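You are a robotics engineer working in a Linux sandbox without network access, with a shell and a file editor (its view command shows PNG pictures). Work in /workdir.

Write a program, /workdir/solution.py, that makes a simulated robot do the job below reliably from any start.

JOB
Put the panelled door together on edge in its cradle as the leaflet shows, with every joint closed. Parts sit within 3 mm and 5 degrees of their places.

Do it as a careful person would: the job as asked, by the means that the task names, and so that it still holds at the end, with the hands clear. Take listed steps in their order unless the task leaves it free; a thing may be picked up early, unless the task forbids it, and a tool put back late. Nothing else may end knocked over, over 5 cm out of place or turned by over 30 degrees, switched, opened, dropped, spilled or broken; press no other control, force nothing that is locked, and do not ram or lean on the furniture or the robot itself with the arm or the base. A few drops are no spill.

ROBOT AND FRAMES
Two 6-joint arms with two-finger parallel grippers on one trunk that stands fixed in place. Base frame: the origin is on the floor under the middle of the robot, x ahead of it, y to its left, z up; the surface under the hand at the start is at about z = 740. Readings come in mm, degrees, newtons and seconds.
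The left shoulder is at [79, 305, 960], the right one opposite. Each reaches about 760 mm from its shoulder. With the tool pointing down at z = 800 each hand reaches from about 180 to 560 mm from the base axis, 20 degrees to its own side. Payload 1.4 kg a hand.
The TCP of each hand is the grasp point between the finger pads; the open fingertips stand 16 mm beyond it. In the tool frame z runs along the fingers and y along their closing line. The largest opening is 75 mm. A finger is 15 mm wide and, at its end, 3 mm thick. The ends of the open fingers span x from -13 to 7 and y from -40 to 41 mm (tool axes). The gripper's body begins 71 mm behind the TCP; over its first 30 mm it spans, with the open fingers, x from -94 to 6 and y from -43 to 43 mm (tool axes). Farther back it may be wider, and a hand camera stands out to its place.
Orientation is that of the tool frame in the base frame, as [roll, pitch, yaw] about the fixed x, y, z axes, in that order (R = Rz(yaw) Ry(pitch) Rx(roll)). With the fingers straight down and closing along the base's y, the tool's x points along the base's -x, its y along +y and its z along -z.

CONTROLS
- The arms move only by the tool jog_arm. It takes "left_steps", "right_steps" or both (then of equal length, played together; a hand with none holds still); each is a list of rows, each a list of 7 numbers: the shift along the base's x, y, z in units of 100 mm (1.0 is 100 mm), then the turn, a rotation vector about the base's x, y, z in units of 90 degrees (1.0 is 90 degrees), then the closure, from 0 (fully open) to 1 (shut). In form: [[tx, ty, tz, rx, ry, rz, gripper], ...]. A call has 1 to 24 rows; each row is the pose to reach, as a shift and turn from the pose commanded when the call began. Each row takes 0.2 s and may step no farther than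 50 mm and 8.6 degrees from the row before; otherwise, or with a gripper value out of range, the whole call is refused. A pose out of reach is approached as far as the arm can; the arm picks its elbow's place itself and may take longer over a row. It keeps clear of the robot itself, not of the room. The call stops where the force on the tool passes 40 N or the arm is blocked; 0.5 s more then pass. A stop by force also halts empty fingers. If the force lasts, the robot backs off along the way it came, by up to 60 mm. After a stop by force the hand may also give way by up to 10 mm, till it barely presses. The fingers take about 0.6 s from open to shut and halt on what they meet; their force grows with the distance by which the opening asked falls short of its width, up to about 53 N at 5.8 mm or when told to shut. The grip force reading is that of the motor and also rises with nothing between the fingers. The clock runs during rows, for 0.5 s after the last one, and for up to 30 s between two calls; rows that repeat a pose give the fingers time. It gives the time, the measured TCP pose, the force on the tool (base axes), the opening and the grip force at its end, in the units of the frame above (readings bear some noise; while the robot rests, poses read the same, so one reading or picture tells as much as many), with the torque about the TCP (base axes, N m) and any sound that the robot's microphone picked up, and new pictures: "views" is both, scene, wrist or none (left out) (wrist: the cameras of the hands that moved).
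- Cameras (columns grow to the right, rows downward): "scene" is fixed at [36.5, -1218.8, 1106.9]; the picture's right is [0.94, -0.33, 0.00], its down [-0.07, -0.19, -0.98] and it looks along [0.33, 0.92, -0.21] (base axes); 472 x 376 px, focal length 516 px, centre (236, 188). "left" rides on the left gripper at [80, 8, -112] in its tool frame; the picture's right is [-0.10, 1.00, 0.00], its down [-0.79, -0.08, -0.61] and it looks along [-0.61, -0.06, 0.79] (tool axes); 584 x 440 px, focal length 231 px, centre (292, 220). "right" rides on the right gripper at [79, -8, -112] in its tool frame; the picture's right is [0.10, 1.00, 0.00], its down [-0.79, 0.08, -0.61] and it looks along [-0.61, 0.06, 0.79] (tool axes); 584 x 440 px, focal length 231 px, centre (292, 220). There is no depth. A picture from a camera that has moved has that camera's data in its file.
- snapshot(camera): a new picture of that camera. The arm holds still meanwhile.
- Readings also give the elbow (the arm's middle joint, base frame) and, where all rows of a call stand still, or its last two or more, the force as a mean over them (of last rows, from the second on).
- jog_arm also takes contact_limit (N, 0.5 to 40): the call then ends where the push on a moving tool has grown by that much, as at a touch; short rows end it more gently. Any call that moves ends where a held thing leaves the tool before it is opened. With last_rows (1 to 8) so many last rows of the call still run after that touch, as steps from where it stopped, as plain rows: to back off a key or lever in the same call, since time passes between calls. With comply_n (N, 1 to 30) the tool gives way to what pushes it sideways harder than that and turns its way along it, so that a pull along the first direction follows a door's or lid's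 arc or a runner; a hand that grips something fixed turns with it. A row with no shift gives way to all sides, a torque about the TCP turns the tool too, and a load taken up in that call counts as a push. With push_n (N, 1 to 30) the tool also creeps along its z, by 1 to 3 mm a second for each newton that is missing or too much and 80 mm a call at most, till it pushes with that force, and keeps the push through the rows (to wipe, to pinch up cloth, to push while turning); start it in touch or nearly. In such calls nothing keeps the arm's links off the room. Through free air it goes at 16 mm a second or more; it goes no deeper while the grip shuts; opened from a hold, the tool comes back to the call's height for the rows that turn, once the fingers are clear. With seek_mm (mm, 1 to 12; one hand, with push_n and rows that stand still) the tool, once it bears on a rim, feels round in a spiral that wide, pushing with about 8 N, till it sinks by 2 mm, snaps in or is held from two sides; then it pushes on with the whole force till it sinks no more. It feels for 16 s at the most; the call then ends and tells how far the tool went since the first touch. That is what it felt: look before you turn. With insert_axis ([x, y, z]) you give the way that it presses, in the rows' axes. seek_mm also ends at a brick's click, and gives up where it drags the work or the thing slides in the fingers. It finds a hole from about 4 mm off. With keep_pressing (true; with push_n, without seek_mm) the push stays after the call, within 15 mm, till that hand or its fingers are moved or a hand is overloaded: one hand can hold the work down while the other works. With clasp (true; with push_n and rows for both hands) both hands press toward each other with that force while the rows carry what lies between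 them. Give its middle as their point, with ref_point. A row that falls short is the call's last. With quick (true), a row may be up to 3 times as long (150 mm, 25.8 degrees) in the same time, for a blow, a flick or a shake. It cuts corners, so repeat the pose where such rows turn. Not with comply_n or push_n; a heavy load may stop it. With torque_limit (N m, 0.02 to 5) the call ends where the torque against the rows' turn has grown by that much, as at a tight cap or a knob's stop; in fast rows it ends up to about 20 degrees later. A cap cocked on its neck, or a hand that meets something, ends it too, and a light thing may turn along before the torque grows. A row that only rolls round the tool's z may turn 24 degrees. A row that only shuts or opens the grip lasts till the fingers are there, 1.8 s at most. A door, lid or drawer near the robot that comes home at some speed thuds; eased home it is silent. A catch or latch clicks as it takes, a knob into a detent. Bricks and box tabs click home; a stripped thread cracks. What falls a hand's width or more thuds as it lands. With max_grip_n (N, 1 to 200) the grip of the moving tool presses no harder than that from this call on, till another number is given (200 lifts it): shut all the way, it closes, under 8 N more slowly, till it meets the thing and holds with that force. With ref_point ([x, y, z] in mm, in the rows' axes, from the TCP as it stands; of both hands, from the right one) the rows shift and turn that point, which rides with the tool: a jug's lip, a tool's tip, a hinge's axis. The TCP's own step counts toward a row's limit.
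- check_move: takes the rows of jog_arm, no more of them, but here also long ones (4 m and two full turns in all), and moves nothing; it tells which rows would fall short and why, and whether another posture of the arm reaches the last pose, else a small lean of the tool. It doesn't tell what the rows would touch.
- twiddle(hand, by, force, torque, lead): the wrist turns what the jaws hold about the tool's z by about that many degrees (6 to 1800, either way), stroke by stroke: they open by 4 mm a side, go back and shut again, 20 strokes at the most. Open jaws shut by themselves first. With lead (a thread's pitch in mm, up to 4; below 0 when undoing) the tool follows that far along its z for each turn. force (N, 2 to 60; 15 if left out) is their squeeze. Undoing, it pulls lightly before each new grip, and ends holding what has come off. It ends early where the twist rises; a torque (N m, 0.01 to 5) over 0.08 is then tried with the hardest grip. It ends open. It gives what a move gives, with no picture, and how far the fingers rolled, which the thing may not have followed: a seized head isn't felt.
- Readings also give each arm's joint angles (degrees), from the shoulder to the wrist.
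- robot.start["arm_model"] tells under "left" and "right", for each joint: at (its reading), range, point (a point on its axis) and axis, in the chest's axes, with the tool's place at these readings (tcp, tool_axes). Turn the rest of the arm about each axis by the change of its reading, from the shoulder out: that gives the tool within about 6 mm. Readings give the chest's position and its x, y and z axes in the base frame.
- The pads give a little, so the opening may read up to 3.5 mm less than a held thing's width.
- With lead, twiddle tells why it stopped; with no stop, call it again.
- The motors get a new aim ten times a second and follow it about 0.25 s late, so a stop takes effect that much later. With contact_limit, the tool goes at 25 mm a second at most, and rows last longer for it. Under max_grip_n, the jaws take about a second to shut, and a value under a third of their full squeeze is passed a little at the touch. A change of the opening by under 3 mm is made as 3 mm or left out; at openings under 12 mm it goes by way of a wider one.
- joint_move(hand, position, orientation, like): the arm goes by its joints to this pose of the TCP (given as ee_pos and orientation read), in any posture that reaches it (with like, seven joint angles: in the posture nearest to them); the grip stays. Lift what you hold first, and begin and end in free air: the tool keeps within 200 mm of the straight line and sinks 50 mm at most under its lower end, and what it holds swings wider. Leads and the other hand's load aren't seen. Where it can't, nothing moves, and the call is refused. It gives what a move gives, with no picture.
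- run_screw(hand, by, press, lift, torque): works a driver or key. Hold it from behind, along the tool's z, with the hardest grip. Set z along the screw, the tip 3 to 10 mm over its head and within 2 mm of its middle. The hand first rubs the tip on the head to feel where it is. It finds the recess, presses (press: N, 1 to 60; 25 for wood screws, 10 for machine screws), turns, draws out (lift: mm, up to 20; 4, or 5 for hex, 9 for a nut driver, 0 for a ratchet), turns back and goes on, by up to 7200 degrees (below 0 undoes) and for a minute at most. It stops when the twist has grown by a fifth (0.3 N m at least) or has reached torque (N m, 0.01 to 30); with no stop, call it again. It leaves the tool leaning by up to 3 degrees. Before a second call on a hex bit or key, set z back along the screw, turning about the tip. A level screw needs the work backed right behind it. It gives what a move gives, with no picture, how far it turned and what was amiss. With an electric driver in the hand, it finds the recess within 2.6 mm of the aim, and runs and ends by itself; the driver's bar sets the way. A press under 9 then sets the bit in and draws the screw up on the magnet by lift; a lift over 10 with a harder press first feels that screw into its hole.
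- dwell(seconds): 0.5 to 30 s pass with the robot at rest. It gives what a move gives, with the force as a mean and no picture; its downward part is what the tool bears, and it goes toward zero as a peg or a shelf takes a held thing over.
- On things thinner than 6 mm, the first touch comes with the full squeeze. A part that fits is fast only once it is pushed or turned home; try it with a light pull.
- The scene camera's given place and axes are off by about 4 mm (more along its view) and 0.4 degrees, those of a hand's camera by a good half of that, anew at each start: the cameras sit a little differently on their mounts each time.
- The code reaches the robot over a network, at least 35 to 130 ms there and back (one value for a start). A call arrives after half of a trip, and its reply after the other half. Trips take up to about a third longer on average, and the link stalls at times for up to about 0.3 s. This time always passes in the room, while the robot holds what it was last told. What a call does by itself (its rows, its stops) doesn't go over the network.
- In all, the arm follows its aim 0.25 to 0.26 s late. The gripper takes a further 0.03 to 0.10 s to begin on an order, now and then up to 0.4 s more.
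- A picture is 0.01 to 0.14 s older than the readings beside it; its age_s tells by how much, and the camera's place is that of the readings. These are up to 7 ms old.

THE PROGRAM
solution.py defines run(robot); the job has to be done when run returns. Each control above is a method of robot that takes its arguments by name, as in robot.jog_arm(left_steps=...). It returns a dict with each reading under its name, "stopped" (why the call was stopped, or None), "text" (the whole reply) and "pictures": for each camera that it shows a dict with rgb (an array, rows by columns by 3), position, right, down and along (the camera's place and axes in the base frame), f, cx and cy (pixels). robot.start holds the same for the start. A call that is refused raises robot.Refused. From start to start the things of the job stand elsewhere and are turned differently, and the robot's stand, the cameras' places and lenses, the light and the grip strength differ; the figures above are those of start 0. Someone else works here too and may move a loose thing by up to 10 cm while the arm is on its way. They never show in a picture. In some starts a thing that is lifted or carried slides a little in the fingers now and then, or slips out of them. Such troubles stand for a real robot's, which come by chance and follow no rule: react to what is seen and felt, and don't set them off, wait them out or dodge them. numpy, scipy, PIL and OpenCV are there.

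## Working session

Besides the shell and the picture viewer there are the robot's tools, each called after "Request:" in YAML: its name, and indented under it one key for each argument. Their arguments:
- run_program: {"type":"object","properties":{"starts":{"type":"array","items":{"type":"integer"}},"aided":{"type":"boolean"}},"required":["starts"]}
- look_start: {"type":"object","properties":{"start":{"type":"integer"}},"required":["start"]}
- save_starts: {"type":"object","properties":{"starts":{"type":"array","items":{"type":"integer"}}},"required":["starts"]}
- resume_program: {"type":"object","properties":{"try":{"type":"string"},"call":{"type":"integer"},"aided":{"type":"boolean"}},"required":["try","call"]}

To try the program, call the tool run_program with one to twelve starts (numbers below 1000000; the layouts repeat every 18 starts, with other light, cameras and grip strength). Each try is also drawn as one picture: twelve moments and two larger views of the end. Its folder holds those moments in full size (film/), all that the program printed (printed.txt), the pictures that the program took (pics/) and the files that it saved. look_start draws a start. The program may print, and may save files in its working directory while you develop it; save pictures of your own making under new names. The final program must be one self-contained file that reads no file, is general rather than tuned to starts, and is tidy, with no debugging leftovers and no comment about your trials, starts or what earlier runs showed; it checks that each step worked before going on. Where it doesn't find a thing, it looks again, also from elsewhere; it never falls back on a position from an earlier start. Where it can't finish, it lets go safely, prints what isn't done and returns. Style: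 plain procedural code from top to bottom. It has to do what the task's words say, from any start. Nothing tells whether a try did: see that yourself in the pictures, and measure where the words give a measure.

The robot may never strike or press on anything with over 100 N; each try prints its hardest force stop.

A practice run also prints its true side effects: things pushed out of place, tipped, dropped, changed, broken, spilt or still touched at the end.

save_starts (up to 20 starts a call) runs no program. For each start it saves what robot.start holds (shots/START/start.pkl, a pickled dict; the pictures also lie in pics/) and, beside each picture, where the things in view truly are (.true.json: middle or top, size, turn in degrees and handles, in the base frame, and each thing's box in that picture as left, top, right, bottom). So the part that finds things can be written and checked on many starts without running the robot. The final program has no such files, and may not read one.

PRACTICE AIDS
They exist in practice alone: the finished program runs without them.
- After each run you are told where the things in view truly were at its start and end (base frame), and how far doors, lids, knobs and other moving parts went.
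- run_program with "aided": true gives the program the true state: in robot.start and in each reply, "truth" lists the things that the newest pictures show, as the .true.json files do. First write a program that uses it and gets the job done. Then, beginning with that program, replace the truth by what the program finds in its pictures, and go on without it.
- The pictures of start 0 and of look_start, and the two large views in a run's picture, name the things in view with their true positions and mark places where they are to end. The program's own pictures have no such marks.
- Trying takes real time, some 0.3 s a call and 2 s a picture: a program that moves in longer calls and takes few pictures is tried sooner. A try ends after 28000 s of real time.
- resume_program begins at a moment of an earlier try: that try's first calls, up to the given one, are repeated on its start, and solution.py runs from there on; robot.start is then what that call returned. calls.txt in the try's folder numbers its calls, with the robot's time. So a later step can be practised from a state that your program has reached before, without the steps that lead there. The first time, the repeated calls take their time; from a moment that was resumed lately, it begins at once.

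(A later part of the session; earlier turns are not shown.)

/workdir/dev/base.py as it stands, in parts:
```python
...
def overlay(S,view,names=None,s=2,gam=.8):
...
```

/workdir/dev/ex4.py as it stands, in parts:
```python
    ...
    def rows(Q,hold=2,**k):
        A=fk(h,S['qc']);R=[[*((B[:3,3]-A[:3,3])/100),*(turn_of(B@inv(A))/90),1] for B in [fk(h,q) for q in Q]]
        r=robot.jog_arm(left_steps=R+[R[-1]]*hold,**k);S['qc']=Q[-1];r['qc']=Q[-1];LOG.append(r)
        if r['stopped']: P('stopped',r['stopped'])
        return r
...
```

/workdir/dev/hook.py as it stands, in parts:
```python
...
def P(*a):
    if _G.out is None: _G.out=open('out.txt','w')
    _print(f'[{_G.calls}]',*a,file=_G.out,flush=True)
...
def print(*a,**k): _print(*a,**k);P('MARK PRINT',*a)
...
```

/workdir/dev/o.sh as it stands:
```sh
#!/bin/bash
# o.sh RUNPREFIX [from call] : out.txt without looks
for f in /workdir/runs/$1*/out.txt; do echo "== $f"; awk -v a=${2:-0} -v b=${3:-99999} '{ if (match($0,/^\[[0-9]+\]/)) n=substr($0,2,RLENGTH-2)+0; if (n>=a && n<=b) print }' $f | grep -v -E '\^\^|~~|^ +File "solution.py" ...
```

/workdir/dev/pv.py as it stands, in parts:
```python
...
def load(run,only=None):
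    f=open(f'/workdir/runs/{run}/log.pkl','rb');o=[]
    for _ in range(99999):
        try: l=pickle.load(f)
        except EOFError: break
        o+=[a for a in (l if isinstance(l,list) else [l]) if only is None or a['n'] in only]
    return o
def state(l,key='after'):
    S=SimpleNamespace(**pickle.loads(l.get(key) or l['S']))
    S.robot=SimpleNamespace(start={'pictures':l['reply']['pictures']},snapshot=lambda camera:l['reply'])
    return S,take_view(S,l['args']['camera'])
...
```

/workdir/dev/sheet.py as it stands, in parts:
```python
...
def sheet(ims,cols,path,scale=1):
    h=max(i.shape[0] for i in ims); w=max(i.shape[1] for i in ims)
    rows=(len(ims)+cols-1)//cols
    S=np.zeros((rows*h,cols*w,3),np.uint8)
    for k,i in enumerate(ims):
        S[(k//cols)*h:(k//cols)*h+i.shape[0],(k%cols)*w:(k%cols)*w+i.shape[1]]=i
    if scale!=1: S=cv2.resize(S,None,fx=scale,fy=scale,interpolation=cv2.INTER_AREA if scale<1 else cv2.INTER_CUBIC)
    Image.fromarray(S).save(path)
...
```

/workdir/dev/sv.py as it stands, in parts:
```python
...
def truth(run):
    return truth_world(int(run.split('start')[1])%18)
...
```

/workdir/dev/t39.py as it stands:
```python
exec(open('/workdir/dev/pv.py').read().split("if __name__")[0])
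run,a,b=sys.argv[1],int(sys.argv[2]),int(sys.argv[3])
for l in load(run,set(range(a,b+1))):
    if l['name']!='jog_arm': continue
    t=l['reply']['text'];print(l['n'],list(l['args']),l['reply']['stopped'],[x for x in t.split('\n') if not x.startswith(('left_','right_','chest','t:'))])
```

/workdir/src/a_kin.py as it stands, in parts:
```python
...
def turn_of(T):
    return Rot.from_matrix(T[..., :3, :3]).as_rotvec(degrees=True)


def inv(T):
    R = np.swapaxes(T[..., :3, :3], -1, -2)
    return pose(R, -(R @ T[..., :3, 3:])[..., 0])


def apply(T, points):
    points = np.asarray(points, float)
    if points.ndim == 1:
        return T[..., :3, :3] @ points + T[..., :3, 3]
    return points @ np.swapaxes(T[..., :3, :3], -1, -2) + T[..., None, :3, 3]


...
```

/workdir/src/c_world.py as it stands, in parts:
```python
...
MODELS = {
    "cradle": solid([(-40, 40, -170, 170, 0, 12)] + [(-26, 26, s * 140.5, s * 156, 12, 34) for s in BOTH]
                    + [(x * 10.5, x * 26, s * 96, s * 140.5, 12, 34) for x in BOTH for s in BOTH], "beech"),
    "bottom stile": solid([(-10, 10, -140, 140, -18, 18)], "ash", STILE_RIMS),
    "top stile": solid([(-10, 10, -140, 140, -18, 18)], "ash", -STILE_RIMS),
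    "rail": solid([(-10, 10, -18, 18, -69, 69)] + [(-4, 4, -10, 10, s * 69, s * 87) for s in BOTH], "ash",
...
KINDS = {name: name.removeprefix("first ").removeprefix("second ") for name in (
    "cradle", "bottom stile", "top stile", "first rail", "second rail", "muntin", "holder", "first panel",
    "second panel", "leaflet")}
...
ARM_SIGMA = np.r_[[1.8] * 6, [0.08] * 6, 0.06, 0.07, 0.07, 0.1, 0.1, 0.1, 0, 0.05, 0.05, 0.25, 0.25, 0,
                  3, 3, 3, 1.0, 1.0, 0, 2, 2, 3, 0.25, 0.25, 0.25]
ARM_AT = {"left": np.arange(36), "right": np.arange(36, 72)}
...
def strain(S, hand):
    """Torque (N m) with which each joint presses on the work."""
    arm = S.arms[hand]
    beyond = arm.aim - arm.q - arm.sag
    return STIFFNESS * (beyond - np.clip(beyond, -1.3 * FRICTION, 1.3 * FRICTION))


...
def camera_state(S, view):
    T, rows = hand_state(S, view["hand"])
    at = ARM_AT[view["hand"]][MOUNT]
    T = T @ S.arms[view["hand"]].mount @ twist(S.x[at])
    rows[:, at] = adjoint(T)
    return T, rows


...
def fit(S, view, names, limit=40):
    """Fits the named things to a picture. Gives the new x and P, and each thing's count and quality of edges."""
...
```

View /workdir/dev/s.png

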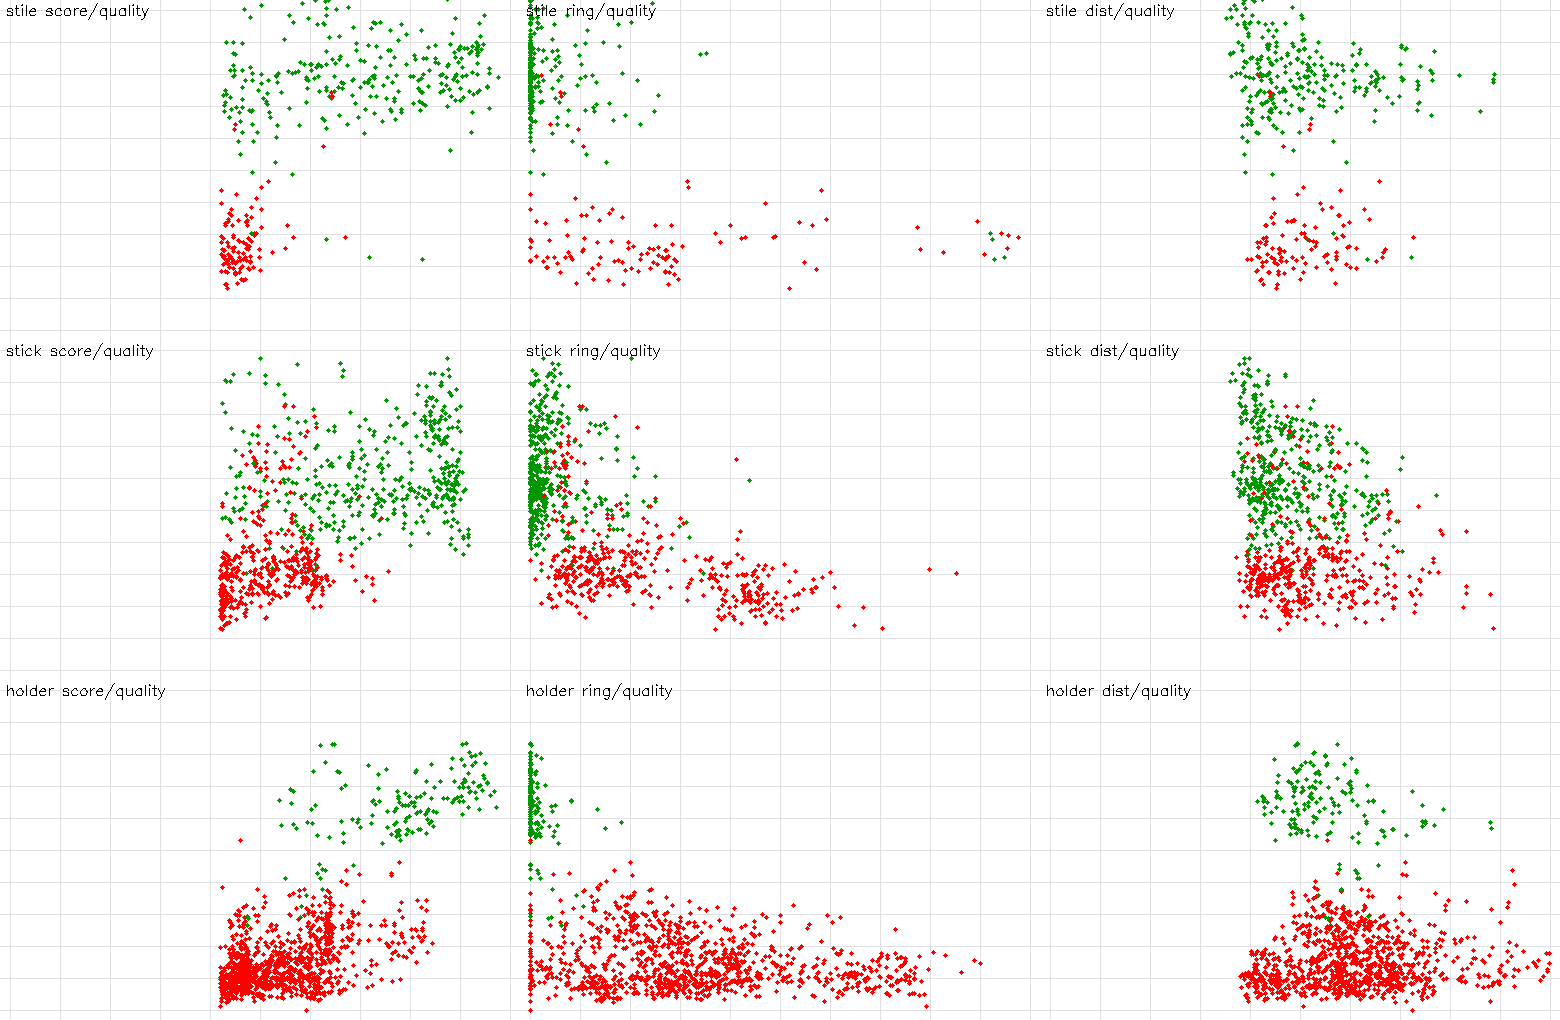

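```bash
cd /workdir && cat > dev/t45.py <<'EOF'
exec(open('/workdir/dev/sv.py').read())
C=pickle.load(open('/workdir/dev/cand_0.pkl','rb'))+pickle.load(open('/workdir/dev/cand_1.pkl','rb'))
from collections import Counter
k=Counter();rows={}
for a in C:
    if a[2]=='stick' and a[4]>0.33 and not(a[8]<45 and a[9]<9):
        W=truth(a[0]);best=None
        for n,T in W.items():
            m=MODELS[KINDS[n]];p=apply(inv(T),(*a[-1],T[2,3]));d=np.linalg.norm(np.maximum(np.maximum(m['low'][0]-p,p-m['high'][0]),0))
            best=min(best or (1e9,''),(d,KINDS[n]))
        key=best[1] if best[0]<30 else 'none';rows.setdefault(key,[]).append((a[3],a[4],a[5],a[6],a[7],a[8]))
for key,r in rows.items():
    r=np.array(r);print(key,len(r),'pct10/50/90 score,q,ring,in,dist,d');print(np.nanpercentile(r,[10,50,90],axis=0))
for a in C:
    if a[2]=='stile' and a[0] in('032_start42','009_start35','008_start31','008_start28') and a[8]<60: print(a[0],a[1],np.array(a[3:10]),a[10],'|',a[11],round(a[12],2))
for a in C:
    if a[2]=='stile' and a[4]>.55 and not(a[8]<45 and a[9]<9): print('F',a[0],a[1],np.array(a[3:10]),a[10],'|',a[11],round(a[12],2))
EOF
python3 dev/t45.py
```

```text
top stile 57 pct10/50/90 score,q,ring,in,dist,d
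[[  0.49   0.34   0.05   0.56 408.51 523.55]
 [  0.56   0.44   0.11   0.95 485.84 595.47]
 [  0.6    0.72   0.23   1.   575.41 631.25]]
none 26 pct10/50/90 score,q,ring,in,dist,d
[[  0.44   0.34   0.05   0.79 468.67 242.3 ]
 [  0.5    0.48   0.13   1.   545.24 501.28]
 [  0.58   0.68   0.38   1.   708.92 660.53]]
bottom stile 63 pct10/50/90 score,q,ring,in,dist,d
[[  0.47   0.34   0.06   0.55 413.45 253.03]
 [  0.52   0.37   0.13   0.98 517.97 363.83]
 [  0.6    0.63   0.23   1.   595.28 498.72]]
cradle 6 pct10/50/90 score,q,ring,in,dist,d
[[  0.47   0.37   0.1    0.55 509.93  51.1 ]
 [  0.51   0.44   0.16   0.98 602.64 222.51]
 [  0.74   0.47   0.27   0.99 651.69 345.04]]
rail 2 pct10/50/90 score,q,ring,in,dist,d
[[  0.45   0.52   0.03   1.   530.89  48.85]
 [  0.56   0.53   0.05   1.   586.8   50.1 ]
 [  0.67   0.54   0.07   1.   642.71  51.36]]
holder 5 pct10/50/90 score,q,ring,in,dist,d
[[  0.43   0.34   0.41   0.86 628.07 165.3 ]
 [  0.43   0.36   0.42   0.98 767.66 285.73]
 [  0.46   0.42   0.42   0.99 806.74 289.58]]
008_start28 4 [  0.86   0.8    0.02   1.   419.27  52.74   0.34] bottom stile | top stile 0.71
008_start28 4 [  0.46   0.62   0.     0.93 413.37   1.78   1.14] top stile | top stile -0.01
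008_start28 6 [  0.89   0.79   0.     1.   390.72  15.15   0.34] bottom stile | top stile 0.71
008_start28 6 [  0.44   0.67   0.     0.9  394.09  14.82   0.13] top stile | top stile 0.0
008_start28 13 [  0.58   0.81   0.     1.   523.54  12.     2.45] bottom stile | top stile 0.53
008_start31 4 [  0.63   0.95   0.05   1.   375.19  24.62   0.52] bottom stile | top stile 1.05
008_start31 4 [  0.51   0.72   0.01   0.96 398.38  28.58   0.25] top stile | top stile -0.03
009_start35 4 [  0.6    0.97   0.     1.   353.66  10.82   0.22] top stile | top stile -0.03
009_start35 4 [  0.45   0.7    0.     1.   450.56   5.95   0.07] bottom stile | bottom stile 2.61
032_start42 4 [  0.9    0.75   0.     1.   493.8    3.83   1.05] top stile | top stile -0.01
032_start42 6 [  0.7    0.84   0.     1.   452.62  11.14   0.52] top stile | top stile -0.01
032_start42 6 [  0.53   0.77   0.13   1.   532.6    3.33   2.08] bottom stile | top stile 1.91
032_start42 8 [  0.69   0.89   0.11   0.99 485.41   2.25   1.4 ] bottom stile | top stile 2.01
032_start42 10 [  0.94   0.83   0.     0.98 562.51   8.22   0.25] top stile | top stile -0.01
032_start42 15 [  0.49   0.78   0.21   1.   764.59   3.36   2.41] bottom stile | top stile nan
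032_start42 17 [  0.69   0.73   0.26   1.   628.75   9.5    1.8 ] bottom stile | bottom stile nan
032_start42 19 [  0.86   0.79   0.     1.   819.93  13.71   0.82] top stile | top stile nan
F 030_start36 4 [  0.45   0.64   0.04   0.84 521.92  60.26   1.59] top stile | top stile -0.01
F 031_start36 4 [  0.45   0.63   0.1    0.85 519.06  57.56   1.83] top stile | top stile -0.01
F 008_start28 4 [  0.86   0.8    0.02   1.   419.27  52.74   0.34] bottom stile | top stile 0.71
F 030_start50 6 [  0.64   0.73   0.06   0.88 441.34  49.7    0.16] bottom stile | top stile 0.83
F 031_start50 6 [  0.64   0.74   0.06   0.88 440.41  48.95   0.07] bottom stile | top stile 0.83
F 032_start47 17 [  0.63   0.57   0.11   0.95 466.76  62.79   0.64] bottom stile | top stile 0.72
```

```bash
cd /workdir && cat dev/c.py | head -30; LOOK=1 dev/o.sh 032_start62 0 110 | LOOK=1 python3 dev/c.py | cut -c1-200 | head -60; grep -E 'MARK|plan|STOP|TRACE|CHECK' runs/032_start62/out.txt | cut -c1-160 | head -50
```

```text
import sys,re
for l in sys.stdin:
    l=re.sub(r'-?\d+\.\d+',lambda m:'%.1f'%float(m.group()),l.rstrip());l=re.sub(r'(first|second|bottom|top) (rail|stile|panel) d=|muntin d=','d=',l)
    print(re.sub(r' +',' ',l).replace('[ ','[').replace(' ]',']').replace('turn=','t=').replace('np.float64',''))
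== /workdir/runs/032_start62/out.txt
[4] look left
[6] look left botile:189/0.8 holder:43/0.5 secnel:42/0.3 firail:92/0.6 LOST first panel
[8] look left botile:64/0.9 holder:43/0.4 firail:107/0.6 cradle:253/0.8 topile:16/0.9 LOST first panel,second panel
[10] look left botile:151/0.9 firail:11/0.3 cradle:142/0.9 topile:90/0.9 secail:74/0.5
[13] look right botile:67/0.9 holder:9/0.6 firail:48/0.8 cradle:95/0.8 secail:44/0.5 muntin:89/0.6
[15] look right botile:66/0.9 holder:40/0.3 firail:67/0.8 cradle:118/0.8 secail:72/0.5 muntin:147/0.7 LOST first panel,second panel
[17] look right botile:191/0.8 holder:52/0.4 firail:77/0.8 cradle:199/0.8 topile:50/0.9 secail:56/0.5 muntin:40/0.6 LOST first panel,second panel
[19] look right botile:126/0.8 holder:19/0.6 firail:42/0.7 cradle:79/0.8 topile:76/0.8 secail:71/0.4 muntin:83/0.6 LOST first panel,second panel
[23] look right botile:79/0.6 firail:192/0.7 cradle:114/0.8 topile:45/0.6 muntin:40/0.9
[25] look right botile:27/0.7 firnel:96/0.3 secnel:66/0.3 firail:113/0.7 cradle:33/0.6 topile:24/0.6 secail:188/0.6 muntin:156/0.7 LOST holder
[28] look right secail:128/0.7 muntin:107/0.3
[30] look right secail:56/0.7
[32] look right botile:23/0.8 holder:73/0.8 firnel:37/0.8 firail:157/0.7 cradle:99/0.8 topile:45/0.6 secail:34/0.7 muntin:267/0.7
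[32] MARK sorted t=71.3 cpu=6 real=42 checks=19
[32] plan bottom stile l c0.5 p0,10 dir-33/0 h0
[36] look left botile:283/0.9 holder:7/0.9 firnel:15/0.5 secnel:25/0.6 firail:3/0.6 cradle:175/0.9
[39] look left botile:279/0.8 holder:8/0.9 firnel:13/0.5 secnel:21/0.5 cradle:168/0.9
[41] hold bottom stile left True F=0 -1 3 w=19.8
[43] look left botile:216/0.7 holder:11/0.8 firnel:14/0.4 secnel:21/0.6 cradle:212/0.9
[43] MARK fetched bottom stile t=93.0 cpu=7 real=53 checks=25
[45] look left botile:216/0.6 secnel:17/0.7 cradle:92/1.0 muntin:1/0.0
[48] look right botile:182/0.7 holder:1/0.2 firnel:5/0.8 firail:57/0.7 cradle:311/0.7 topile:14/0.9 secail:82/0.6 muntin:220/0.7
[50] place d=2.9 -7.0 41.2 t=-3.0 -16.2 -0.0 F=-5 2 0 w=19.8
[51] look left botile:215/0.6 cradle:83/1.1 muntin:4/0.3
[52] look right botile:172/0.7 firnel:5/0.8 firail:55/0.7 cradle:308/0.7 topile:24/0.8 secail:85/0.6 muntin:219/0.7
[52] watch d=2.5 -7.5 40.7 t=-3.2 -16.0 -0.1 F=-5 2 0 w=19.8
[53] place d=3.4 -7.6 37.0 t=-3.2 -16.1 -0.1 F=-2 0 1 w=19.8
[54] look left botile:217/0.6 secnel:7/0.7 cradle:83/1.1 muntin:4/0.6
[55] look right botile:170/0.7 firnel:5/0.8 firail:55/0.7 cradle:299/0.7 topile:24/0.9 secail:85/0.6 muntin:220/0.7
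[55] watch d=3.2 -7.9 36.4 t=-3.2 -16.0 -0.1 F=-2 0 1 w=19.8
[56] press [0. 0. -1.] d=2.2 -6.4 26.6 t=-2.9 -15.8 0.0 F=1 -1 2 w=19.8
[57] press [0. 7. -0.5] d=1.1 2.1 25.4 t=-1.7 -15.6 0.5 F=3 -9 -0 w=19.8
[58] press [0. 5. -2.] d=0.5 3.8 19.6 t=-0.2 -15.6 0.2 F=-6 -1 3 w=19.8
[59] press [-2. 3. -2.] d=-0.6 2.4 18.8 t=-0.2 -16.0 0.0 F=6 -4 2 w=19.8
[60] press [-2. 2. -2.] d=-1.8 1.4 9.1 t=0.7 -0.3 -0.2 F=-5 0 0 w=19.8
[61] press [0. 0. -6.] d=-0.4 -0.7 -0.9 t=0.1 0.1 -0.2 F=-8 3 6 w=19.8
[62] look left botile:216/0.6 secnel:9/0.9 cradle:96/1.0
[63] look right botile:164/0.7 firnel:6/0.8 firail:54/0.7 cradle:243/0.7 topile:26/0.9 secail:84/0.6 muntin:223/0.7
[63] watch d=-0.4 -0.2 0.1 t=-0.1 0.3 -0.0 F=-8 3 6 w=19.8
[64] press [0. 0. -4.] d=0.0 -0.5 -0.9 t=-0.2 0.2 -0.0 F=-2 -0 6 w=19.8
[65] press [-0. -0. -12.] d=0.2 -0.5 -2.0 t=-0.3 0.0 -0.0 F=4 -1 10 w=19.8
[66] press [0. 0. -2.] d=-0.6 -0.0 0.3 t=-0.1 0.1 -0.0 F=-5 2 -0 w=19.8
[67] look left botile:215/0.6 secnel:9/0.8 cradle:97/1.0
[68] look right botile:169/0.7 firnel:5/0.8 firail:55/0.7 cradle:239/0.8 topile:25/0.9 secail:83/0.6 muntin:223/0.7
[68] watch d=-0.3 0.1 0.3 t=-0.1 0.2 0.0 F=-5 2 -0 w=19.8
[73] look left botile:379/0.8 holder:41/0.8 firnel:1/0.4 secnel:18/0.6 firail:60/0.7 cradle:285/0.8 topile:37/0.9
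[73] MARK checked 1 -0.1/-0.0 t=137.8 cpu=10 real=88 checks=43
[76] plan first rail rl c6.1 p0,39 dir-0/60 h0
[80] look right secail:113/0.3 LOST bottom stile,holder,first panel,first rail,cradle,muntin
[80] hold first rail right False F=-9 -5 -1 w=54.1
[82] look right botile:42/0.6 cradle:103/0.7 muntin:57/0.3
[84] look right botile:1/0.6 cradle:36/0.8 topile:5/0.3 secail:137/0.4 muntin:99/0.3 LOST first rail
[86] look right holder:79/0.7 firnel:50/0.5 secnel:1/0.1 cradle:42/0.8 secail:64/0.7 muntin:114/0.4
[86] plan first rail rl c5.4 p0,-3 dir0/65 h0
[89] look right botile:121/0.8 holder:24/0.8 secnel:14/0.7 firail:92/0.5 cradle:151/0.8 secail:160/0.6 LOST muntin
[91] look right botile:101/0.8 holder:12/0.9 secnel:15/0.8 firail:99/0.5 cradle:158/0.8 secail:171/0.6
[95] hold first rail right True F=2 2 -0 w=31.5
[97] look right botile:98/0.8 holder:8/0.9 secnel:15/0.7 firail:82/0.6 cradle:173/0.8 secail:179/0.7
[97] MARK fetched first rail t=187.7 cpu=16 real=115 checks=57
[32] MARK sorted t=71.3 cpu=6 real=42 checks=19
[32] plan bottom stile l c0.5 p0,10 dir-33/0 h0
[43] MARK fetched bottom stile t=93.0 cpu=7 real=53 checks=25
[73] MARK checked 1 -0.1/-0.0 t=137.8 cpu=10 real=88 checks=43
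[76] plan first rail rl c6.1 p0,39 dir-0/60 h0
[86] plan first rail rl c5.4 p0,-3 dir0/65 h0
[97] MARK fetched first rail t=187.7 cpu=16 real=115 checks=57
[112] MARK handed t=221.8 cpu=18 real=137 checks=66
[133] MARK checked 2 0.4/0.4 t=263.5 cpu=24 real=171 checks=77
[139] plan second rail rl c5.5 p-0,25 dir-0/60 h0
[149] MARK fetched second rail t=297.9 cpu=26 real=187 checks=87
[167] MARK handed t=334.2 cpu=27 real=212 checks=99
[203] MARK checked 3 -0.1/-0.1 t=393.0 cpu=32 real=262 checks=115
[208] plan muntin rl c6.5 p0,11 dir-0/55 h0
[220] plan muntin rl c6.5 p0,11 dir-0/55 h0
[228] plan muntin rl c6.5 p0,11 dir-0/55 h0
[243] plan muntin rl c6.5 p0,11 dir-0/55 h0
[253] plan muntin rl c6.6 p0,11 dir-0/55 h0
[262] plan muntin rl c6.6 p0,11 dir-0/55 h0
[277] MARK PRINT Trying again: I can't get hold of the muntin.
[277] TRACE fetch:1496 < run:1825
[287] plan muntin rl c6.6 p0,11 dir-0/55 h0
[301] plan muntin rl c6.6 p0,11 dir0/55 h0
[315] plan muntin rl c6.6 p0,11 dir0/55 h0
[328] plan muntin rl c6.6 p0,11 dir0/55 h0
[341] plan muntin rl c6.6 p0,11 dir0/55 h0
[354] plan muntin rl c6.6 p0,11 dir0/55 h0
[368] MARK PRINT Trying again: I can't get hold of the muntin.
[368] TRACE fetch:1496 < run:1825
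[378] plan muntin rl c6.6 p0,11 dir0/55 h0
[387] MARK PRINT Trying again: something is in the way of the right hand.
[387] TRACE settle:810 < reach_for:1385 < close_on:1392 < fetch:1489 < run:1825
[397] plan muntin rl c6.5 p0,11 dir0/55 h0
[410] plan muntin rl c6.5 p0,11 dir0/55 h0
[419] plan muntin rl c6.5 p0,11 dir0/55 h0
[432] plan muntin rl c6.6 p0,11 dir0/55 h0
[448] plan muntin rl c6.6 p0,11 dir1/55 h0
[461] plan muntin rl c6.5 p0,11 dir1/55 h0
[474] MARK PRINT Trying again: I can't get hold of the muntin.
[474] TRACE fetch:1496 < run:1825
[484] plan muntin rl c6.5 p0,11 dir1/55 h0
[499] plan muntin rl c6.6 p0,11 dir1/55 h0
[504] plan muntin rl c6.5 p0,11 dir1/55 h0
[513] plan muntin rl c6.5 p0,11 dir1/55 h0
[528] plan muntin rl c6.5 p0,11 dir1/55 h0
[542] plan muntin rl c6.5 p0,11 dir1/55 h0
[555] MARK PRINT Trying again: I can't get hold of the muntin.
[555] TRACE fetch:1496 < run:1825
[565] plan muntin rl c6.3 p0,11 dir1/60 h0
[576] plan muntin r c5.8 p0,25 dir1/95 h0
```

```bash
cd /workdir && python3 dev/pv.py 032_start62 32,80,82,84,86,89 3 1; python3 dev/t39.py 032_start62 77 81 | cut -c1-400 | head -40
```

```text
77 ['right_steps'] None ["right joints allow a turn about the tool's z of: [120.0, -120.0]"]
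78 ['right_steps'] None ["right joints allow a turn about the tool's z of: [90.0, -150.0]"]
79 ['right_steps'] None ["right joints allow a turn about the tool's z of: [80.0, -150.0]"]
81 ['right_steps'] None ["right joints allow a turn about the tool's z of: [160.0, -70.0]"]
```

View /workdir/dev/s.png

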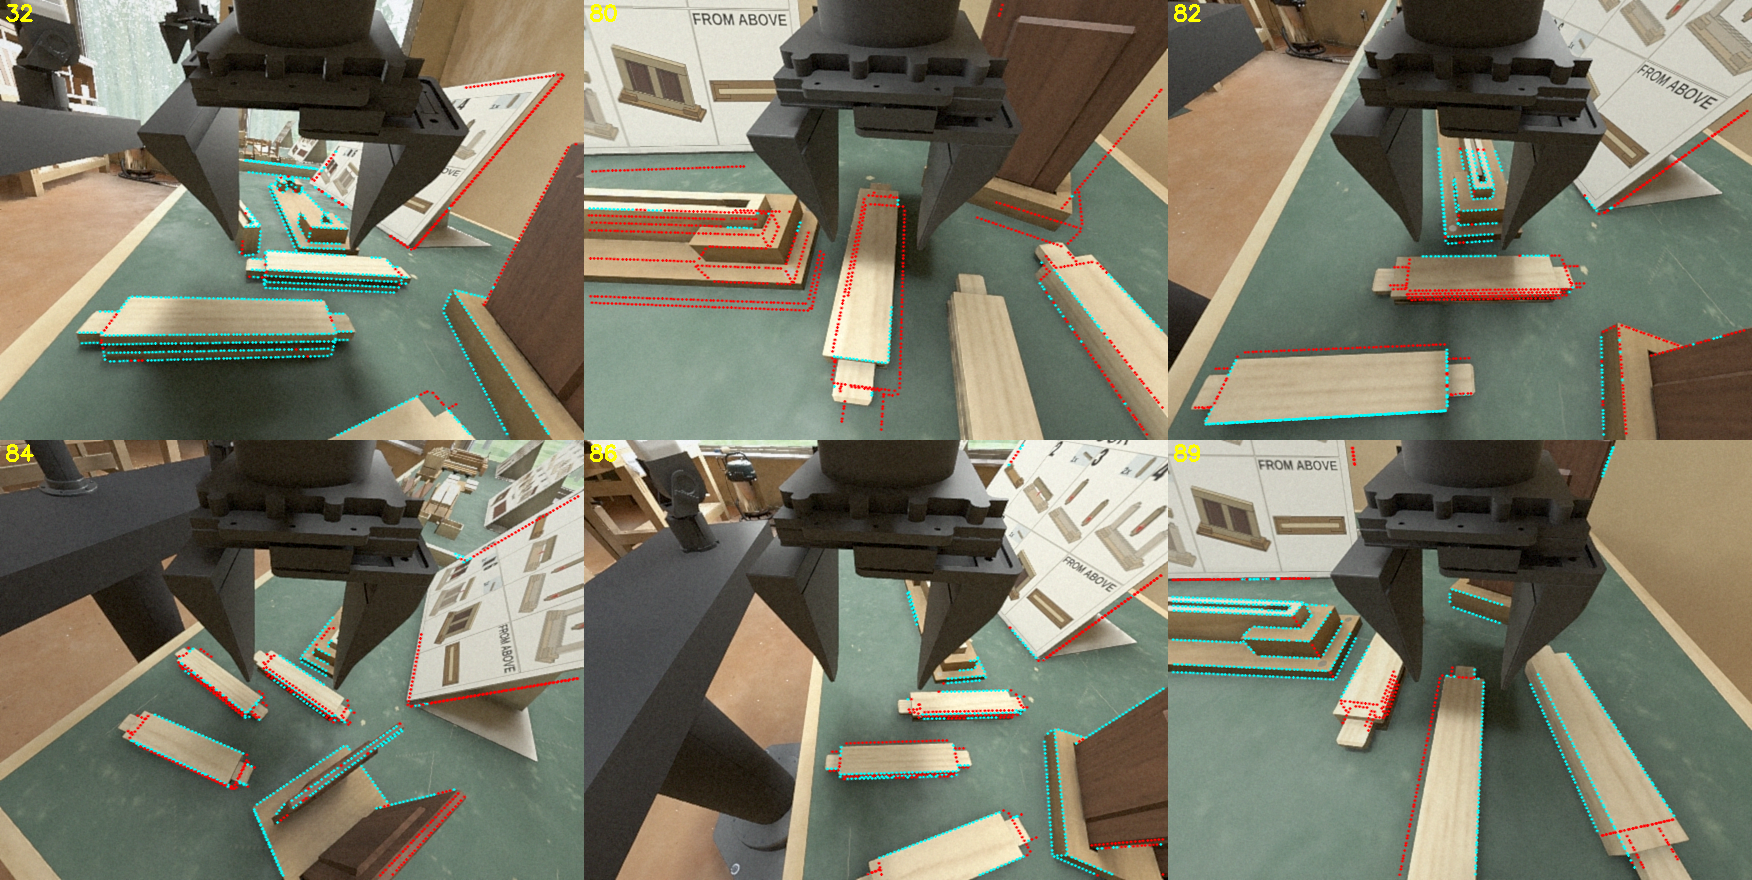

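```bash
cd /workdir && grep -c ' look ' runs/03[012]*/out.txt | awk -F: '{s+=$2} END {print s}'; grep -E 'LOST.*(cradle|,.*,)' runs/03[012]*/out.txt | cut -c6-190 | head -40; for n in rail muntin stile panel; do echo $n; grep -hE "hold .*$n .* True" runs/0[0-3]*/out.txt | sed 's/.*w=//' | sort -n | tr '\n' ' ' | cut -c1-900; echo; done
```

```text
5333
030_start36/out.txt:[190] look right botile:344/0.53 firnel:53/0.34 secnel:1/0.74 muntin:56/0.69 LOST cradle,first rail,second rail
030_start36/out.txt:[191] look left cradle:188/0.58 holder:8/0.66 secnel:59/0.48 muntin:111/0.57 LOST bottom stile,first rail,second rail
030_start36/out.txt:[534] look left cradle:93/0.78 topile:75/0.83 firail:68/0.32 LOST bottom stile,first panel,muntin
030_start36/out.txt:[563] look left cradle:114/0.72 botile:149/0.58 topile:67/0.85 secnel:184/0.37 muntin:140/0.62 LOST first panel,first rail,second rail
030_start36/out.txt:[569] look left cradle:115/0.71 botile:152/0.43 topile:66/0.86 secnel:181/0.38 muntin:143/0.39 LOST first panel,first rail,second rail
030_start36/out.txt:[575] look left cradle:116/0.70 topile:65/0.86 secnel:179/0.40 muntin:146/0.44 LOST bottom stile,first panel,first rail,second rail
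030_start36/out.txt:[609] look left cradle:114/0.66 topile:64/0.89 secnel:180/0.37 muntin:146/0.35 LOST bottom stile,first panel,first rail,second rail
030_start36/out.txt:[621] look left cradle:118/0.60 topile:65/0.82 secnel:181/0.38 muntin:146/0.58 LOST bottom stile,first panel,first rail,second rail
030_start36/out.txt:[722] look left secnel:118/0.35 muntin:110/0.42 LOST first panel,first rail,second rail
030_start36/out.txt:[774] look left secnel:120/0.38 muntin:111/0.51 LOST first panel,first rail,second rail
030_start36/out.txt:[837] look left cradle:79/0.76 botile:81/0.46 topile:81/0.86 secnel:160/0.35 muntin:142/0.42 LOST first panel,first rail,second rail
030_start36/out.txt:[865] look left cradle:78/0.76 botile:82/0.44 topile:81/0.87 secnel:158/0.36 muntin:139/0.41 LOST first panel,first rail,second rail
030_start36/out.txt:[880] look left cradle:78/0.74 botile:81/0.51 topile:82/0.84 secnel:160/0.37 muntin:141/0.44 LOST first panel,first rail,second rail
030_start36/out.txt:[892] look left cradle:79/0.70 botile:81/0.50 topile:81/0.87 secnel:158/0.38 muntin:141/0.42 LOST first panel,first rail,second rail
030_start36/out.txt:[896] look left cradle:78/0.69 botile:82/0.50 topile:81/0.87 secnel:153/0.37 muntin:138/0.41 LOST first panel,first rail,second rail
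030_start36/out.txt:[899] look left cradle:78/0.69 botile:82/0.50 topile:81/0.87 secnel:158/0.37 LOST first panel,first rail,second rail,muntin
030_start36/out.txt:[905] look left cradle:79/0.67 botile:82/0.52 topile:81/0.88 secnel:158/0.37 muntin:140/0.30 LOST first panel,first rail,second rail
030_start36/out.txt:[920] look left cradle:79/0.76 botile:81/0.44 topile:81/0.86 secnel:156/0.38 muntin:139/0.38 LOST first panel,first rail,second rail
030_start36/out.txt:[950] look left cradle:74/0.63 topile:94/0.88 secnel:151/0.39 muntin:149/0.39 LOST bottom stile,first panel,first rail,second rail
030_start36/out.txt:[959] look left cradle:76/0.74 botile:50/0.36 topile:95/0.84 secnel:150/0.40 muntin:149/0.38 LOST first panel,first rail,second rail
030_start36/out.txt:[1039] look left cradle:79/0.66 topile:94/0.87 secnel:147/0.40 firail:83/0.29 muntin:154/0.41 LOST bottom stile,first panel,second rail
030_start44/out.txt:[120] look right secail:110/0.52 LOST bottom stile,first rail,cradle,holder,first panel,muntin
030_start44/out.txt:[202] look right botile:96/0.41 holder:1/0.01 secail:93/0.57 muntin:150/0.40 LOST cradle
030_start44/out.txt:[206] look right botile:94/0.39 secail:86/0.72 muntin:155/0.41 LOST cradle
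030_start44/out.txt:[210] look right secail:41/0.78 muntin:152/0.37 LOST bottom stile,cradle
030_start44/out.txt:[511] look right firnel:2/0.01 secnel:12/0.73 secail:87/0.59 muntin:98/0.83 LOST bottom stile,cradle
030_start44/out.txt:[514] look right holder:7/0.64 firnel:1/0.00 secnel:9/0.72 secail:65/0.58 muntin:99/0.85 LOST bottom stile,cradle
030_start44/out.txt:[527] look right botile:333/0.58 firail:248/0.38 secail:267/0.29 muntin:54/0.68 LOST cradle,second panel
030_start44/out.txt:[530] look right botile:335/0.58 firail:250/0.38 holder:2/0.01 firnel:1/0.00 secail:274/0.30 muntin:54/0.69 LOST cradle,second panel
030_start44/out.txt:[539] look right botile:336/0.59 firail:252/0.61 holder:2/0.38 firnel:3/0.55 secail:273/0.58 muntin:52/0.67 LOST cradle,second panel
030_start44/out.txt:[545] look right botile:344/0.51 firail:225/0.61 holder:1/0.39 secnel:29/0.44 secail:257/0.57 muntin:41/0.64 LOST cradle
030_start44/out.txt:[689] look left botile:132/0.53 cradle:181/0.79 topile:54/0.71 holder:6/0.47 secnel:206/0.41 muntin:101/0.34 LOST first rail,first panel,second rail
030_start44/out.txt:[698] look left botile:130/0.60 cradle:184/0.78 topile:51/0.82 holder:9/0.47 secnel:210/0.42 muntin:94/0.36 LOST first rail,first panel,second rail
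030_start50/out.txt:[465] look right topile:104/0.65 muntin:48/0.45 LOST first panel,second panel,first rail,second rail
030_start50/out.txt:[471] look right topile:106/0.66 muntin:47/0.47 LOST first panel,second panel,first rail,second rail
030_start50/out.txt:[477] look right topile:105/0.65 muntin:45/0.51 secail:84/0.28 LOST first panel,second panel,first rail
030_start50/out.txt:[508] look right topile:154/0.61 LOST first panel,second panel,first rail,second rail,muntin
031_start36/out.txt:[212] look right botile:348/0.60 firnel:40/0.36 secnel:2/0.74 firail:168/0.30 secail:256/0.52 muntin:52/0.68 LOST cradle
031_start37/out.txt:[689] look right cradle:160/0.68 topile:99/0.53 holder:79/0.84 firnel:35/0.43 secnel:23/0.26 secail:46/0.44 LOST muntin,bottom stile,first rail
031_start37/out.txt:[704] look right cradle:161/0.69 topile:102/0.44 holder:79/0.84 firnel:36/0.45 secnel:14/0.46 secail:42/0.55 LOST bottom stile,muntin,first rail
rail
31.2 31.5 35.3 35.4 35.4 35.4 35.4 35.4 35.4 35.4 35.4 35.5 35.5 35.5 35.5 35.5 35.5 35.5 35.5 35.5 35.5 35.5 35.5 35.5 35.5 35.5 35.5 35.5 35.5 35.5 35.5 35.5 35.5 35.5 35.5 35.5 35.5 35.5 35.6 35.6 35.6 35.6 35.6 35.6 35.6 35.6 35.6 35.6 35.6 35.6 35.6 35.6 35.6 35.6 35.6 35.6 35.6 35.6 35.6 35.6 35.6 35.6 35.6 35.6 35.7 35.7 35.7 35.7 35.7 

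muntin
31.2 31.2 31.2 31.2 31.3 31.3 31.3 31.3 31.3 31.3 31.4 31.4 31.4 31.4 31.4 31.4 31.4 31.4 31.4 31.5 31.5 31.5 

stile
19.7 19.7 19.7 19.7 19.8 19.8 19.8 19.8 19.8 19.8 19.8 19.8 19.8 19.8 19.8 19.8 19.8 19.8 19.8 19.8 19.8 19.9 19.9 19.9 19.9 19.9 19.9 19.9 19.9 19.9 20.0 20.0 20.0 20.1 

panel
5.1 5.3 5.4 5.4 5.4 5.5 5.5 5.5 5.6 5.6 5.6 6.5 8.4 8.8 10.0 10.1 10.2 10.4 10.4 10.4 10.4 10.4 10.5 10.5 10.5 10.5 10.5 10.5 10.5 10.5 10.6 10.6 10.6 10.6 10.6 10.6 10.6 10.6 10.6 10.6 10.6 10.6 10.7 10.8 10.8 10.8 
```

```bash
cd /workdir && grep -E 'MARK|plan|STOP|TRACE|CHECK' runs/032_start47/out.txt | cut -c1-140 | head -70;  LOOK=1 dev/o.sh 032_start47 0 70 | LOOK=1 python3 dev/c.py | cut -c1-200 | head -30
```

```text
[33] MARK PRINT Trying again: I can't make out the second rail.
[33] TRACE inspect:1152 < <lambda>:1164 < sort_sticks:1164 < run:1823
[69] MARK sorted t=125.2 cpu=8 real=63 checks=39
[69] plan bottom stile r c2.1 p0,10 dir90/30 h0
[80] MARK fetched bottom stile t=143.4 cpu=10 real=72 checks=45
[112] MARK checked 1 0.0/-0.0 t=195.3 cpu=14 real=115 checks=65
[115] plan first rail r c0.2 p0,-17 dir-0/70 h0
[126] MARK fetched first rail t=225.1 cpu=15 real=126 checks=74
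[155] MARK checked 2 -1.0/-1.0 t=276.5 cpu=18 real=163 checks=87
[158] plan second rail rl c6.8 p-0,25 dir-0/65 h0
[170] MARK fetched second rail t=307.4 cpu=20 real=174 checks=97
[187] MARK handed t=344.8 cpu=21 real=197 checks=108
[216] MARK checked 3 0.3/0.3 t=397.6 cpu=26 real=240 checks=121
[219] plan muntin r c4.2 p0,11 dir-0/90 h0
[229] MARK fetched muntin t=427.0 cpu=28 real=253 checks=129
[254] MARK checked 4 -0.7/-0.7 t=477.4 cpu=33 real=292 checks=142
[258] plan first panel ----NONE----
[258] plan first panel ----NONE----
[258] plan second panel ----NONE----
[258] plan first panel ----NONE----
[258] plan second panel ----NONE----
[258] plan first panel ----NONE----
[258] plan second panel ----NONE----
[258] plan first panel r c6.0 p10,66 dir89/70 h48
[258] plan second panel ----NONE----
[258] plan first panel r c5.9 p10,66 dir89/75 h60
[258] plan second panel r c4.9 p0,52 dir89/70 h24
[258] plan first panel r c5.6 p10,66 dir89/75 h60
[258] plan second panel r c5.4 p20,66 dir89/70 h12
[277] MARK turn first panel 16.568009394103505
[277] plan first panel r c5.8 p10,66 dir89/75 h60
[294] MARK PRINT Trying again: there is no free way for the left hand.
[294] TRACE travel:777 < park:1041 < free_panel:1455 < fetch:1493 < run:1825
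[301] plan first panel r c3.6 p13,69 dir89/74 h48
[301] MARK fetched first panel t=602.7 cpu=66 real=392 checks=169
[333] MARK checked 5 -0.5/-0.6 t=657.6 cpu=69 real=436 checks=183
[335] plan second panel r c4.9 p0,52 dir89/70 h24
[354] MARK freed True [ 626.29 -359.66  739.91] [ 26.67  -1.19 118.52]
[355] MARK fetched second panel t=722.9 cpu=83 real=478 checks=199
[364] MARK PRINT Trying again: the right hand can't reach there.
[364] TRACE postures:788 < poke:1633 < enter:1663 < put_in:1728 < run:1829
[374] plan second panel r c9.0 p-2,55 dir88/64 h24
[374] MARK fetched second panel t=761.7 cpu=85 real=504 checks=211
[388] MARK PRINT Trying again: the right hand can't reach there.
[388] TRACE postures:788 < poke:1633 < enter:1663 < put_in:1728 < run:1829
[398] plan second panel rlr c12.7 p0,66 dir89/65u h60
[398] MARK fetched second panel t=806.3 cpu=92 real=548 checks=224
[415] MARK handed t=849.4 cpu=94 real=573 checks=234
[433] MARK handed t=888.1 cpu=96 real=595 checks=245
[574] MARK PRINT Trying again: the second panel doesn't go in.
[574] TRACE put_in:1732 < run:1829
[583] plan second panel rlr c14.3 p10,66 dir89/60u h60
[583] MARK fetched second panel t=1129.3 cpu=113 real=798 checks=302
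[603] MARK handed t=1183.7 cpu=115 real=826 checks=315
[619] MARK handed t=1217.9 cpu=117 real=845 checks=324
[667] MARK PRINT Trying again: the right hand can't reach there.
[667] TRACE postures:788 < poke:1633 < enter:1663 < put_in:1728 < run:1829
[677] plan second panel rlr c14.5 p0,52 dir89/75 h36
[677] MARK fetched second panel t=1331.6 cpu=131 real=941 checks=349
[679] STOPPED stopped in row 18 (right hand): the held thing left the tool; the commanded pose is now the measured one
[679] MARK PRINT Trying again: the second panel has slipped out of the right hand.
[679] TRACE notice_drop:715 < send:735 < move:759 < move:1916 < travel:780 < hand_over:1501 < run:1827
[744] MARK PRINT Trying again: I can't find the second panel.
[744] TRACE survey:1072 < find_missing:1132 < fetch:1474 < run:1825
[752] MARK PRINT Not in place: second panel, top stile.
[752] MARK end t=1463.6 cpu=134 real=993 checks=391
== /workdir/runs/032_start47/out.txt
[4] look left
[6] look left cradle:193/0.8 botile:218/0.8
[8] look left cradle:219/0.8 botile:98/0.9 topile:71/0.8
[10] look left cradle:88/0.9 botile:153/0.8 topile:54/0.8 firail:61/0.5
[13] look right cradle:173/0.8 botile:57/0.7 firail:64/0.7 muntin:52/1.0 secail:62/0.5
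[15] look right cradle:194/0.8 botile:61/0.5 topile:33/0.8 firail:94/0.7 muntin:110/0.5 secail:102/0.5
[17] look right cradle:219/0.8 botile:106/0.7 topile:101/0.8 firail:15/0.4 muntin:25/0.7 secail:29/0.4 holder:65/0.8 firnel:53/0.5 secnel:50/0.4
[19] look right cradle:85/0.8 botile:109/0.7 topile:55/0.8 firail:50/0.4 muntin:98/0.5 secail:95/0.5 holder:24/0.8 firnel:16/0.8
[22] look right cradle:148/0.8 botile:48/0.8 topile:23/0.6 firail:165/0.5 holder:6/0.9
[25] look right secail:268/0.4 holder:12/0.9
[27] look right secail:303/0.4
[29] look right muntin:5/1.1 secail:237/0.4 holder:62/0.8 firnel:30/0.9
[31] look right secail:283/0.4
[33] look right secail:274/0.4
[33] MARK PRINT Trying again: I can't make out the second rail.
[33] TRACE inspect:1152 < <lambda>:1164 < sort_sticks:1164 < run:1823
[37] look left topile:106/0.9
[41] look right secail:275/0.4
[44] look left cradle:126/0.8 botile:173/0.8 topile:34/0.9
[46] look left cradle:195/0.8 botile:217/0.8 topile:96/1.0 holder:27/0.8 firnel:8/0.6 secnel:27/0.7
[48] look left cradle:216/0.9 botile:87/0.9 topile:69/0.8 firail:81/0.7 muntin:69/0.7 secail:48/0.5 holder:38/0.8 firnel:43/0.6 secnel:33/0.5
[50] look left cradle:89/0.9 botile:152/0.8 topile:55/0.8 firail:41/0.6 muntin:83/0.7 secail:74/0.5 holder:11/0.8 firnel:14/0.5 secnel:12/0.6
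[53] look right cradle:169/0.8 botile:29/0.6 firail:101/0.5 muntin:40/1.0 secail:64/0.5 holder:16/0.9 firnel:13/0.7 secnel:6/0.5
[55] look right cradle:195/0.8 botile:51/0.5 topile:33/0.8 firail:141/0.5 muntin:111/0.6 secail:103/0.5 holder:41/0.8 firnel:34/0.6 secnel:22/0.6
[57] look right cradle:217/0.8 botile:112/0.7 topile:101/0.8 firail:18/0.5 muntin:33/0.7 secail:33/0.4 holder:62/0.8 firnel:59/0.5 secnel:51/0.4
[59] look right cradle:85/0.8 botile:109/0.7 topile:54/0.8 firail:76/0.4 muntin:100/0.5 secail:99/0.5 holder:24/0.8 firnel:17/0.8
[62] look right cradle:132/0.8 botile:41/0.8 topile:21/0.5 firail:231/0.5 muntin:46/0.4 holder:15/0.8
[65] look right secail:274/0.4 holder:28/0.9
[67] look right muntin:227/0.6 secail:66/0.7 holder:77/0.7 firnel:87/0.4 secnel:120/0.5 LOST first rail
```

```bash
cd /workdir && cat > dev/t46.py <<'EOF'
exec(open('/workdir/dev/pv.py').read().split("if __name__")[0])
run,n=sys.argv[1],int(sys.argv[2]);l=load(run,{n})[0];ims=[]
for infl in(0,0.3,1):
    S,v=state(l,'S');h=v['hand'];at=ARM_AT[h]
    if not infl: print('q',S.arms[h].q,'aim-q',S.arms[h].aim-S.arms[h].q,'sag',S.arms[h].sag,'strain',strain(S,h),'\nx',S.x[at].reshape(6,6),'\nsd',np.sqrt(np.diag(S.P)[at]).reshape(6,6));ims.append(overlay(S,v,s=1))
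    S.P[at,at]+=(infl*ARM_SIGMA)**2
    C0=camera_state(S,v)[0];t=time.time()
    S.x,S.P,seen=fit(S,v,[n for n in S.things if n!='leaflet']);d=inv(C0)@camera_state(S,v)[0]
    print(infl,f'{time.time()-t:.2f}',{a:(b,round(c,2)) for a,(b,c) in seen.items()},d[:3,3],turn_of(d));ims.append(overlay(S,v,s=1))
sheet(ims,2,'/workdir/dev/s.png')
EOF
python3 dev/t46.py 030_start44 120; python3 dev/t46.py 032_start62 80
```

```text
q [29.67 67.69 39.08 62.7  94.29 33.12] aim-q [-0.31  1.06 -1.12  0.19 -0.73 -0.85] sag [-0.01 -0.08 -0.    0.04  0.02 -0.06] strain [0. 0. 0. 0. 0. 0.] 
x [[-1.61  0.3   1.11  5.14 -1.05 -0.22]
 [-0.3  -0.02 -0.14 -0.01 -0.05 -0.11]
 [ 0.    0.    0.    0.    0.    0.  ]
 [-0.    0.01 -0.2   0.49  0.51  0.  ]
 [-1.28  5.06 -0.52  0.54 -0.06 -0.  ]
 [-0.43  0.26 -0.95  0.32 -0.    0.07]] 
sd [[0.37 0.21 0.27 0.17 0.09 0.26]
 [0.02 0.01 0.02 0.01 0.02 0.03]
 [0.06 0.07 0.07 0.1  0.1  0.1 ]
 [ nan 0.02 0.04 0.12 0.22  nan]
 [2.67 2.08 1.11 0.1  0.13  nan]
 [0.58 0.63 0.45 0.07 0.16 0.19]]
0 0.09 {'bottom stile': (168, np.float64(0.17)), 'first rail': (125, np.float64(0.02)), 'cradle': (210, np.float64(0.04)), 'holder': (52, np.float64(0.03)), 'first panel': (33, np.float64(0.01)), 'second rail': (111, np.float64(0.52)), 'muntin': (134, np.float64(0.16))} [-2.78  0.49  0.74] [ 0.22  0.07 -0.29]
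0.3 0.21 {'bottom stile': (161, np.float64(0.74)), 'first rail': (121, np.float64(0.81)), 'cradle': (200, np.float64(0.79)), 'holder': (44, np.float64(0.79)), 'first panel': (35, np.float64(0.72)), 'second rail': (121, np.float64(0.6)), 'muntin': (150, np.float64(0.6))} [-6.66 -6.14 -0.3 ] [ 1.09 -0.76 -0.36]
1 0.20 {'bottom stile': (160, np.float64(0.74)), 'first rail': (121, np.float64(0.78)), 'cradle': (203, np.float64(0.8)), 'holder': (44, np.float64(0.73)), 'first panel': (35, np.float64(0.91)), 'second rail': (123, np.float64(0.58)), 'muntin': (148, np.float64(0.55))} [-6.33 -6.77 -0.78] [ 1.01 -0.72 -0.39]
q [29.5  68.54 36.77 64.28 94.   32.97] aim-q [-0.29  1.08 -1.02  0.17 -0.47 -0.59] sag [-0.01  0.28 -0.21  0.23  0.16  0.01] strain [0. 0. 0. 0. 0. 0.] 
x [[-0.77  0.29 -0.14  5.16 -1.23 -0.35]
 [-0.25 -0.1   0.02  0.15 -0.01 -0.09]
 [ 0.    0.    0.    0.    0.    0.  ]
 [ 0.    0.03 -0.01  0.6   0.39 -0.  ]
 [ 0.77 -0.95 -1.83  0.46 -0.23 -0.  ]
 [ 1.12 -2.33 -5.05  0.35 -0.18 -0.2 ]] 
sd [[0.39 0.21 0.29 0.17 0.09 0.26]
 [0.03 0.04 0.03 0.04 0.03 0.04]
 [0.06 0.07 0.07 0.1  0.1  0.1 ]
 [ nan 0.01 0.04 0.13 0.21  nan]
 [2.91 2.18 1.18 0.1  0.12  nan]
 [0.59 0.66 0.46 0.06 0.15 0.19]]
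0 0.06 {'bottom stile': (172, np.float64(0.2)), 'holder': (50, np.float64(0.01)), 'first panel': (35, np.float64(0.0)), 'first rail': (119, np.float64(0.02)), 'cradle': (199, np.float64(0.02)), 'second rail': (114, np.float64(0.29)), 'muntin': (139, np.float64(0.09))} [-1.21 -0.27 -0.7 ] [ 0.36  0.05 -0.27]
0.3 0.18 {'bottom stile': (163, np.float64(0.77)), 'holder': (42, np.float64(0.82)), 'first panel': (36, np.float64(0.95)), 'first rail': (122, np.float64(0.8)), 'cradle': (181, np.float64(0.79)), 'second rail': (126, np.float64(0.55)), 'muntin': (158, np.float64(0.69))} [-4.56 -8.68 -1.37] [ 2.07 -0.79 -0.81]
1 0.23 {'bottom stile': (162, np.float64(0.77)), 'holder': (42, np.float64(0.82)), 'first panel': (36, np.float64(0.95)), 'first rail': (121, np.float64(0.8)), 'cradle': (181, np.float64(0.8)), 'second rail': (124, np.float64(0.52)), 'muntin': (159, np.float64(0.7))} [-5.15 -9.13 -1.64] [ 1.99 -0.81 -0.76]/workdir/dev/t46.py:5: RuntimeWarning: invalid value encountered in sqrt
  if not infl: print('q',S.arms[h].q,'aim-q',S.arms[h].aim-S.arms[h].q,'sag',S.arms[h].sag,'strain',strain(S,h),'\nx',S.x[at].reshape(6,6),'\nsd',np.sqrt(np.diag(S.P)[at]).reshape(6,6));ims.append(overlay(S,v,s=1))
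/workdir/dev/t46.py:5: RuntimeWarning: invalid value encountered in sqrt
  if not infl: print('q',S.arms[h].q,'aim-q',S.arms[h].aim-S.arms[h].q,'sag',S.arms[h].sag,'strain',strain(S,h),'\nx',S.x[at].reshape(6,6),'\nsd',np.sqrt(np.diag(S.P)[at]).reshape(6,6));ims.append(overlay(S,v,s=1))
```

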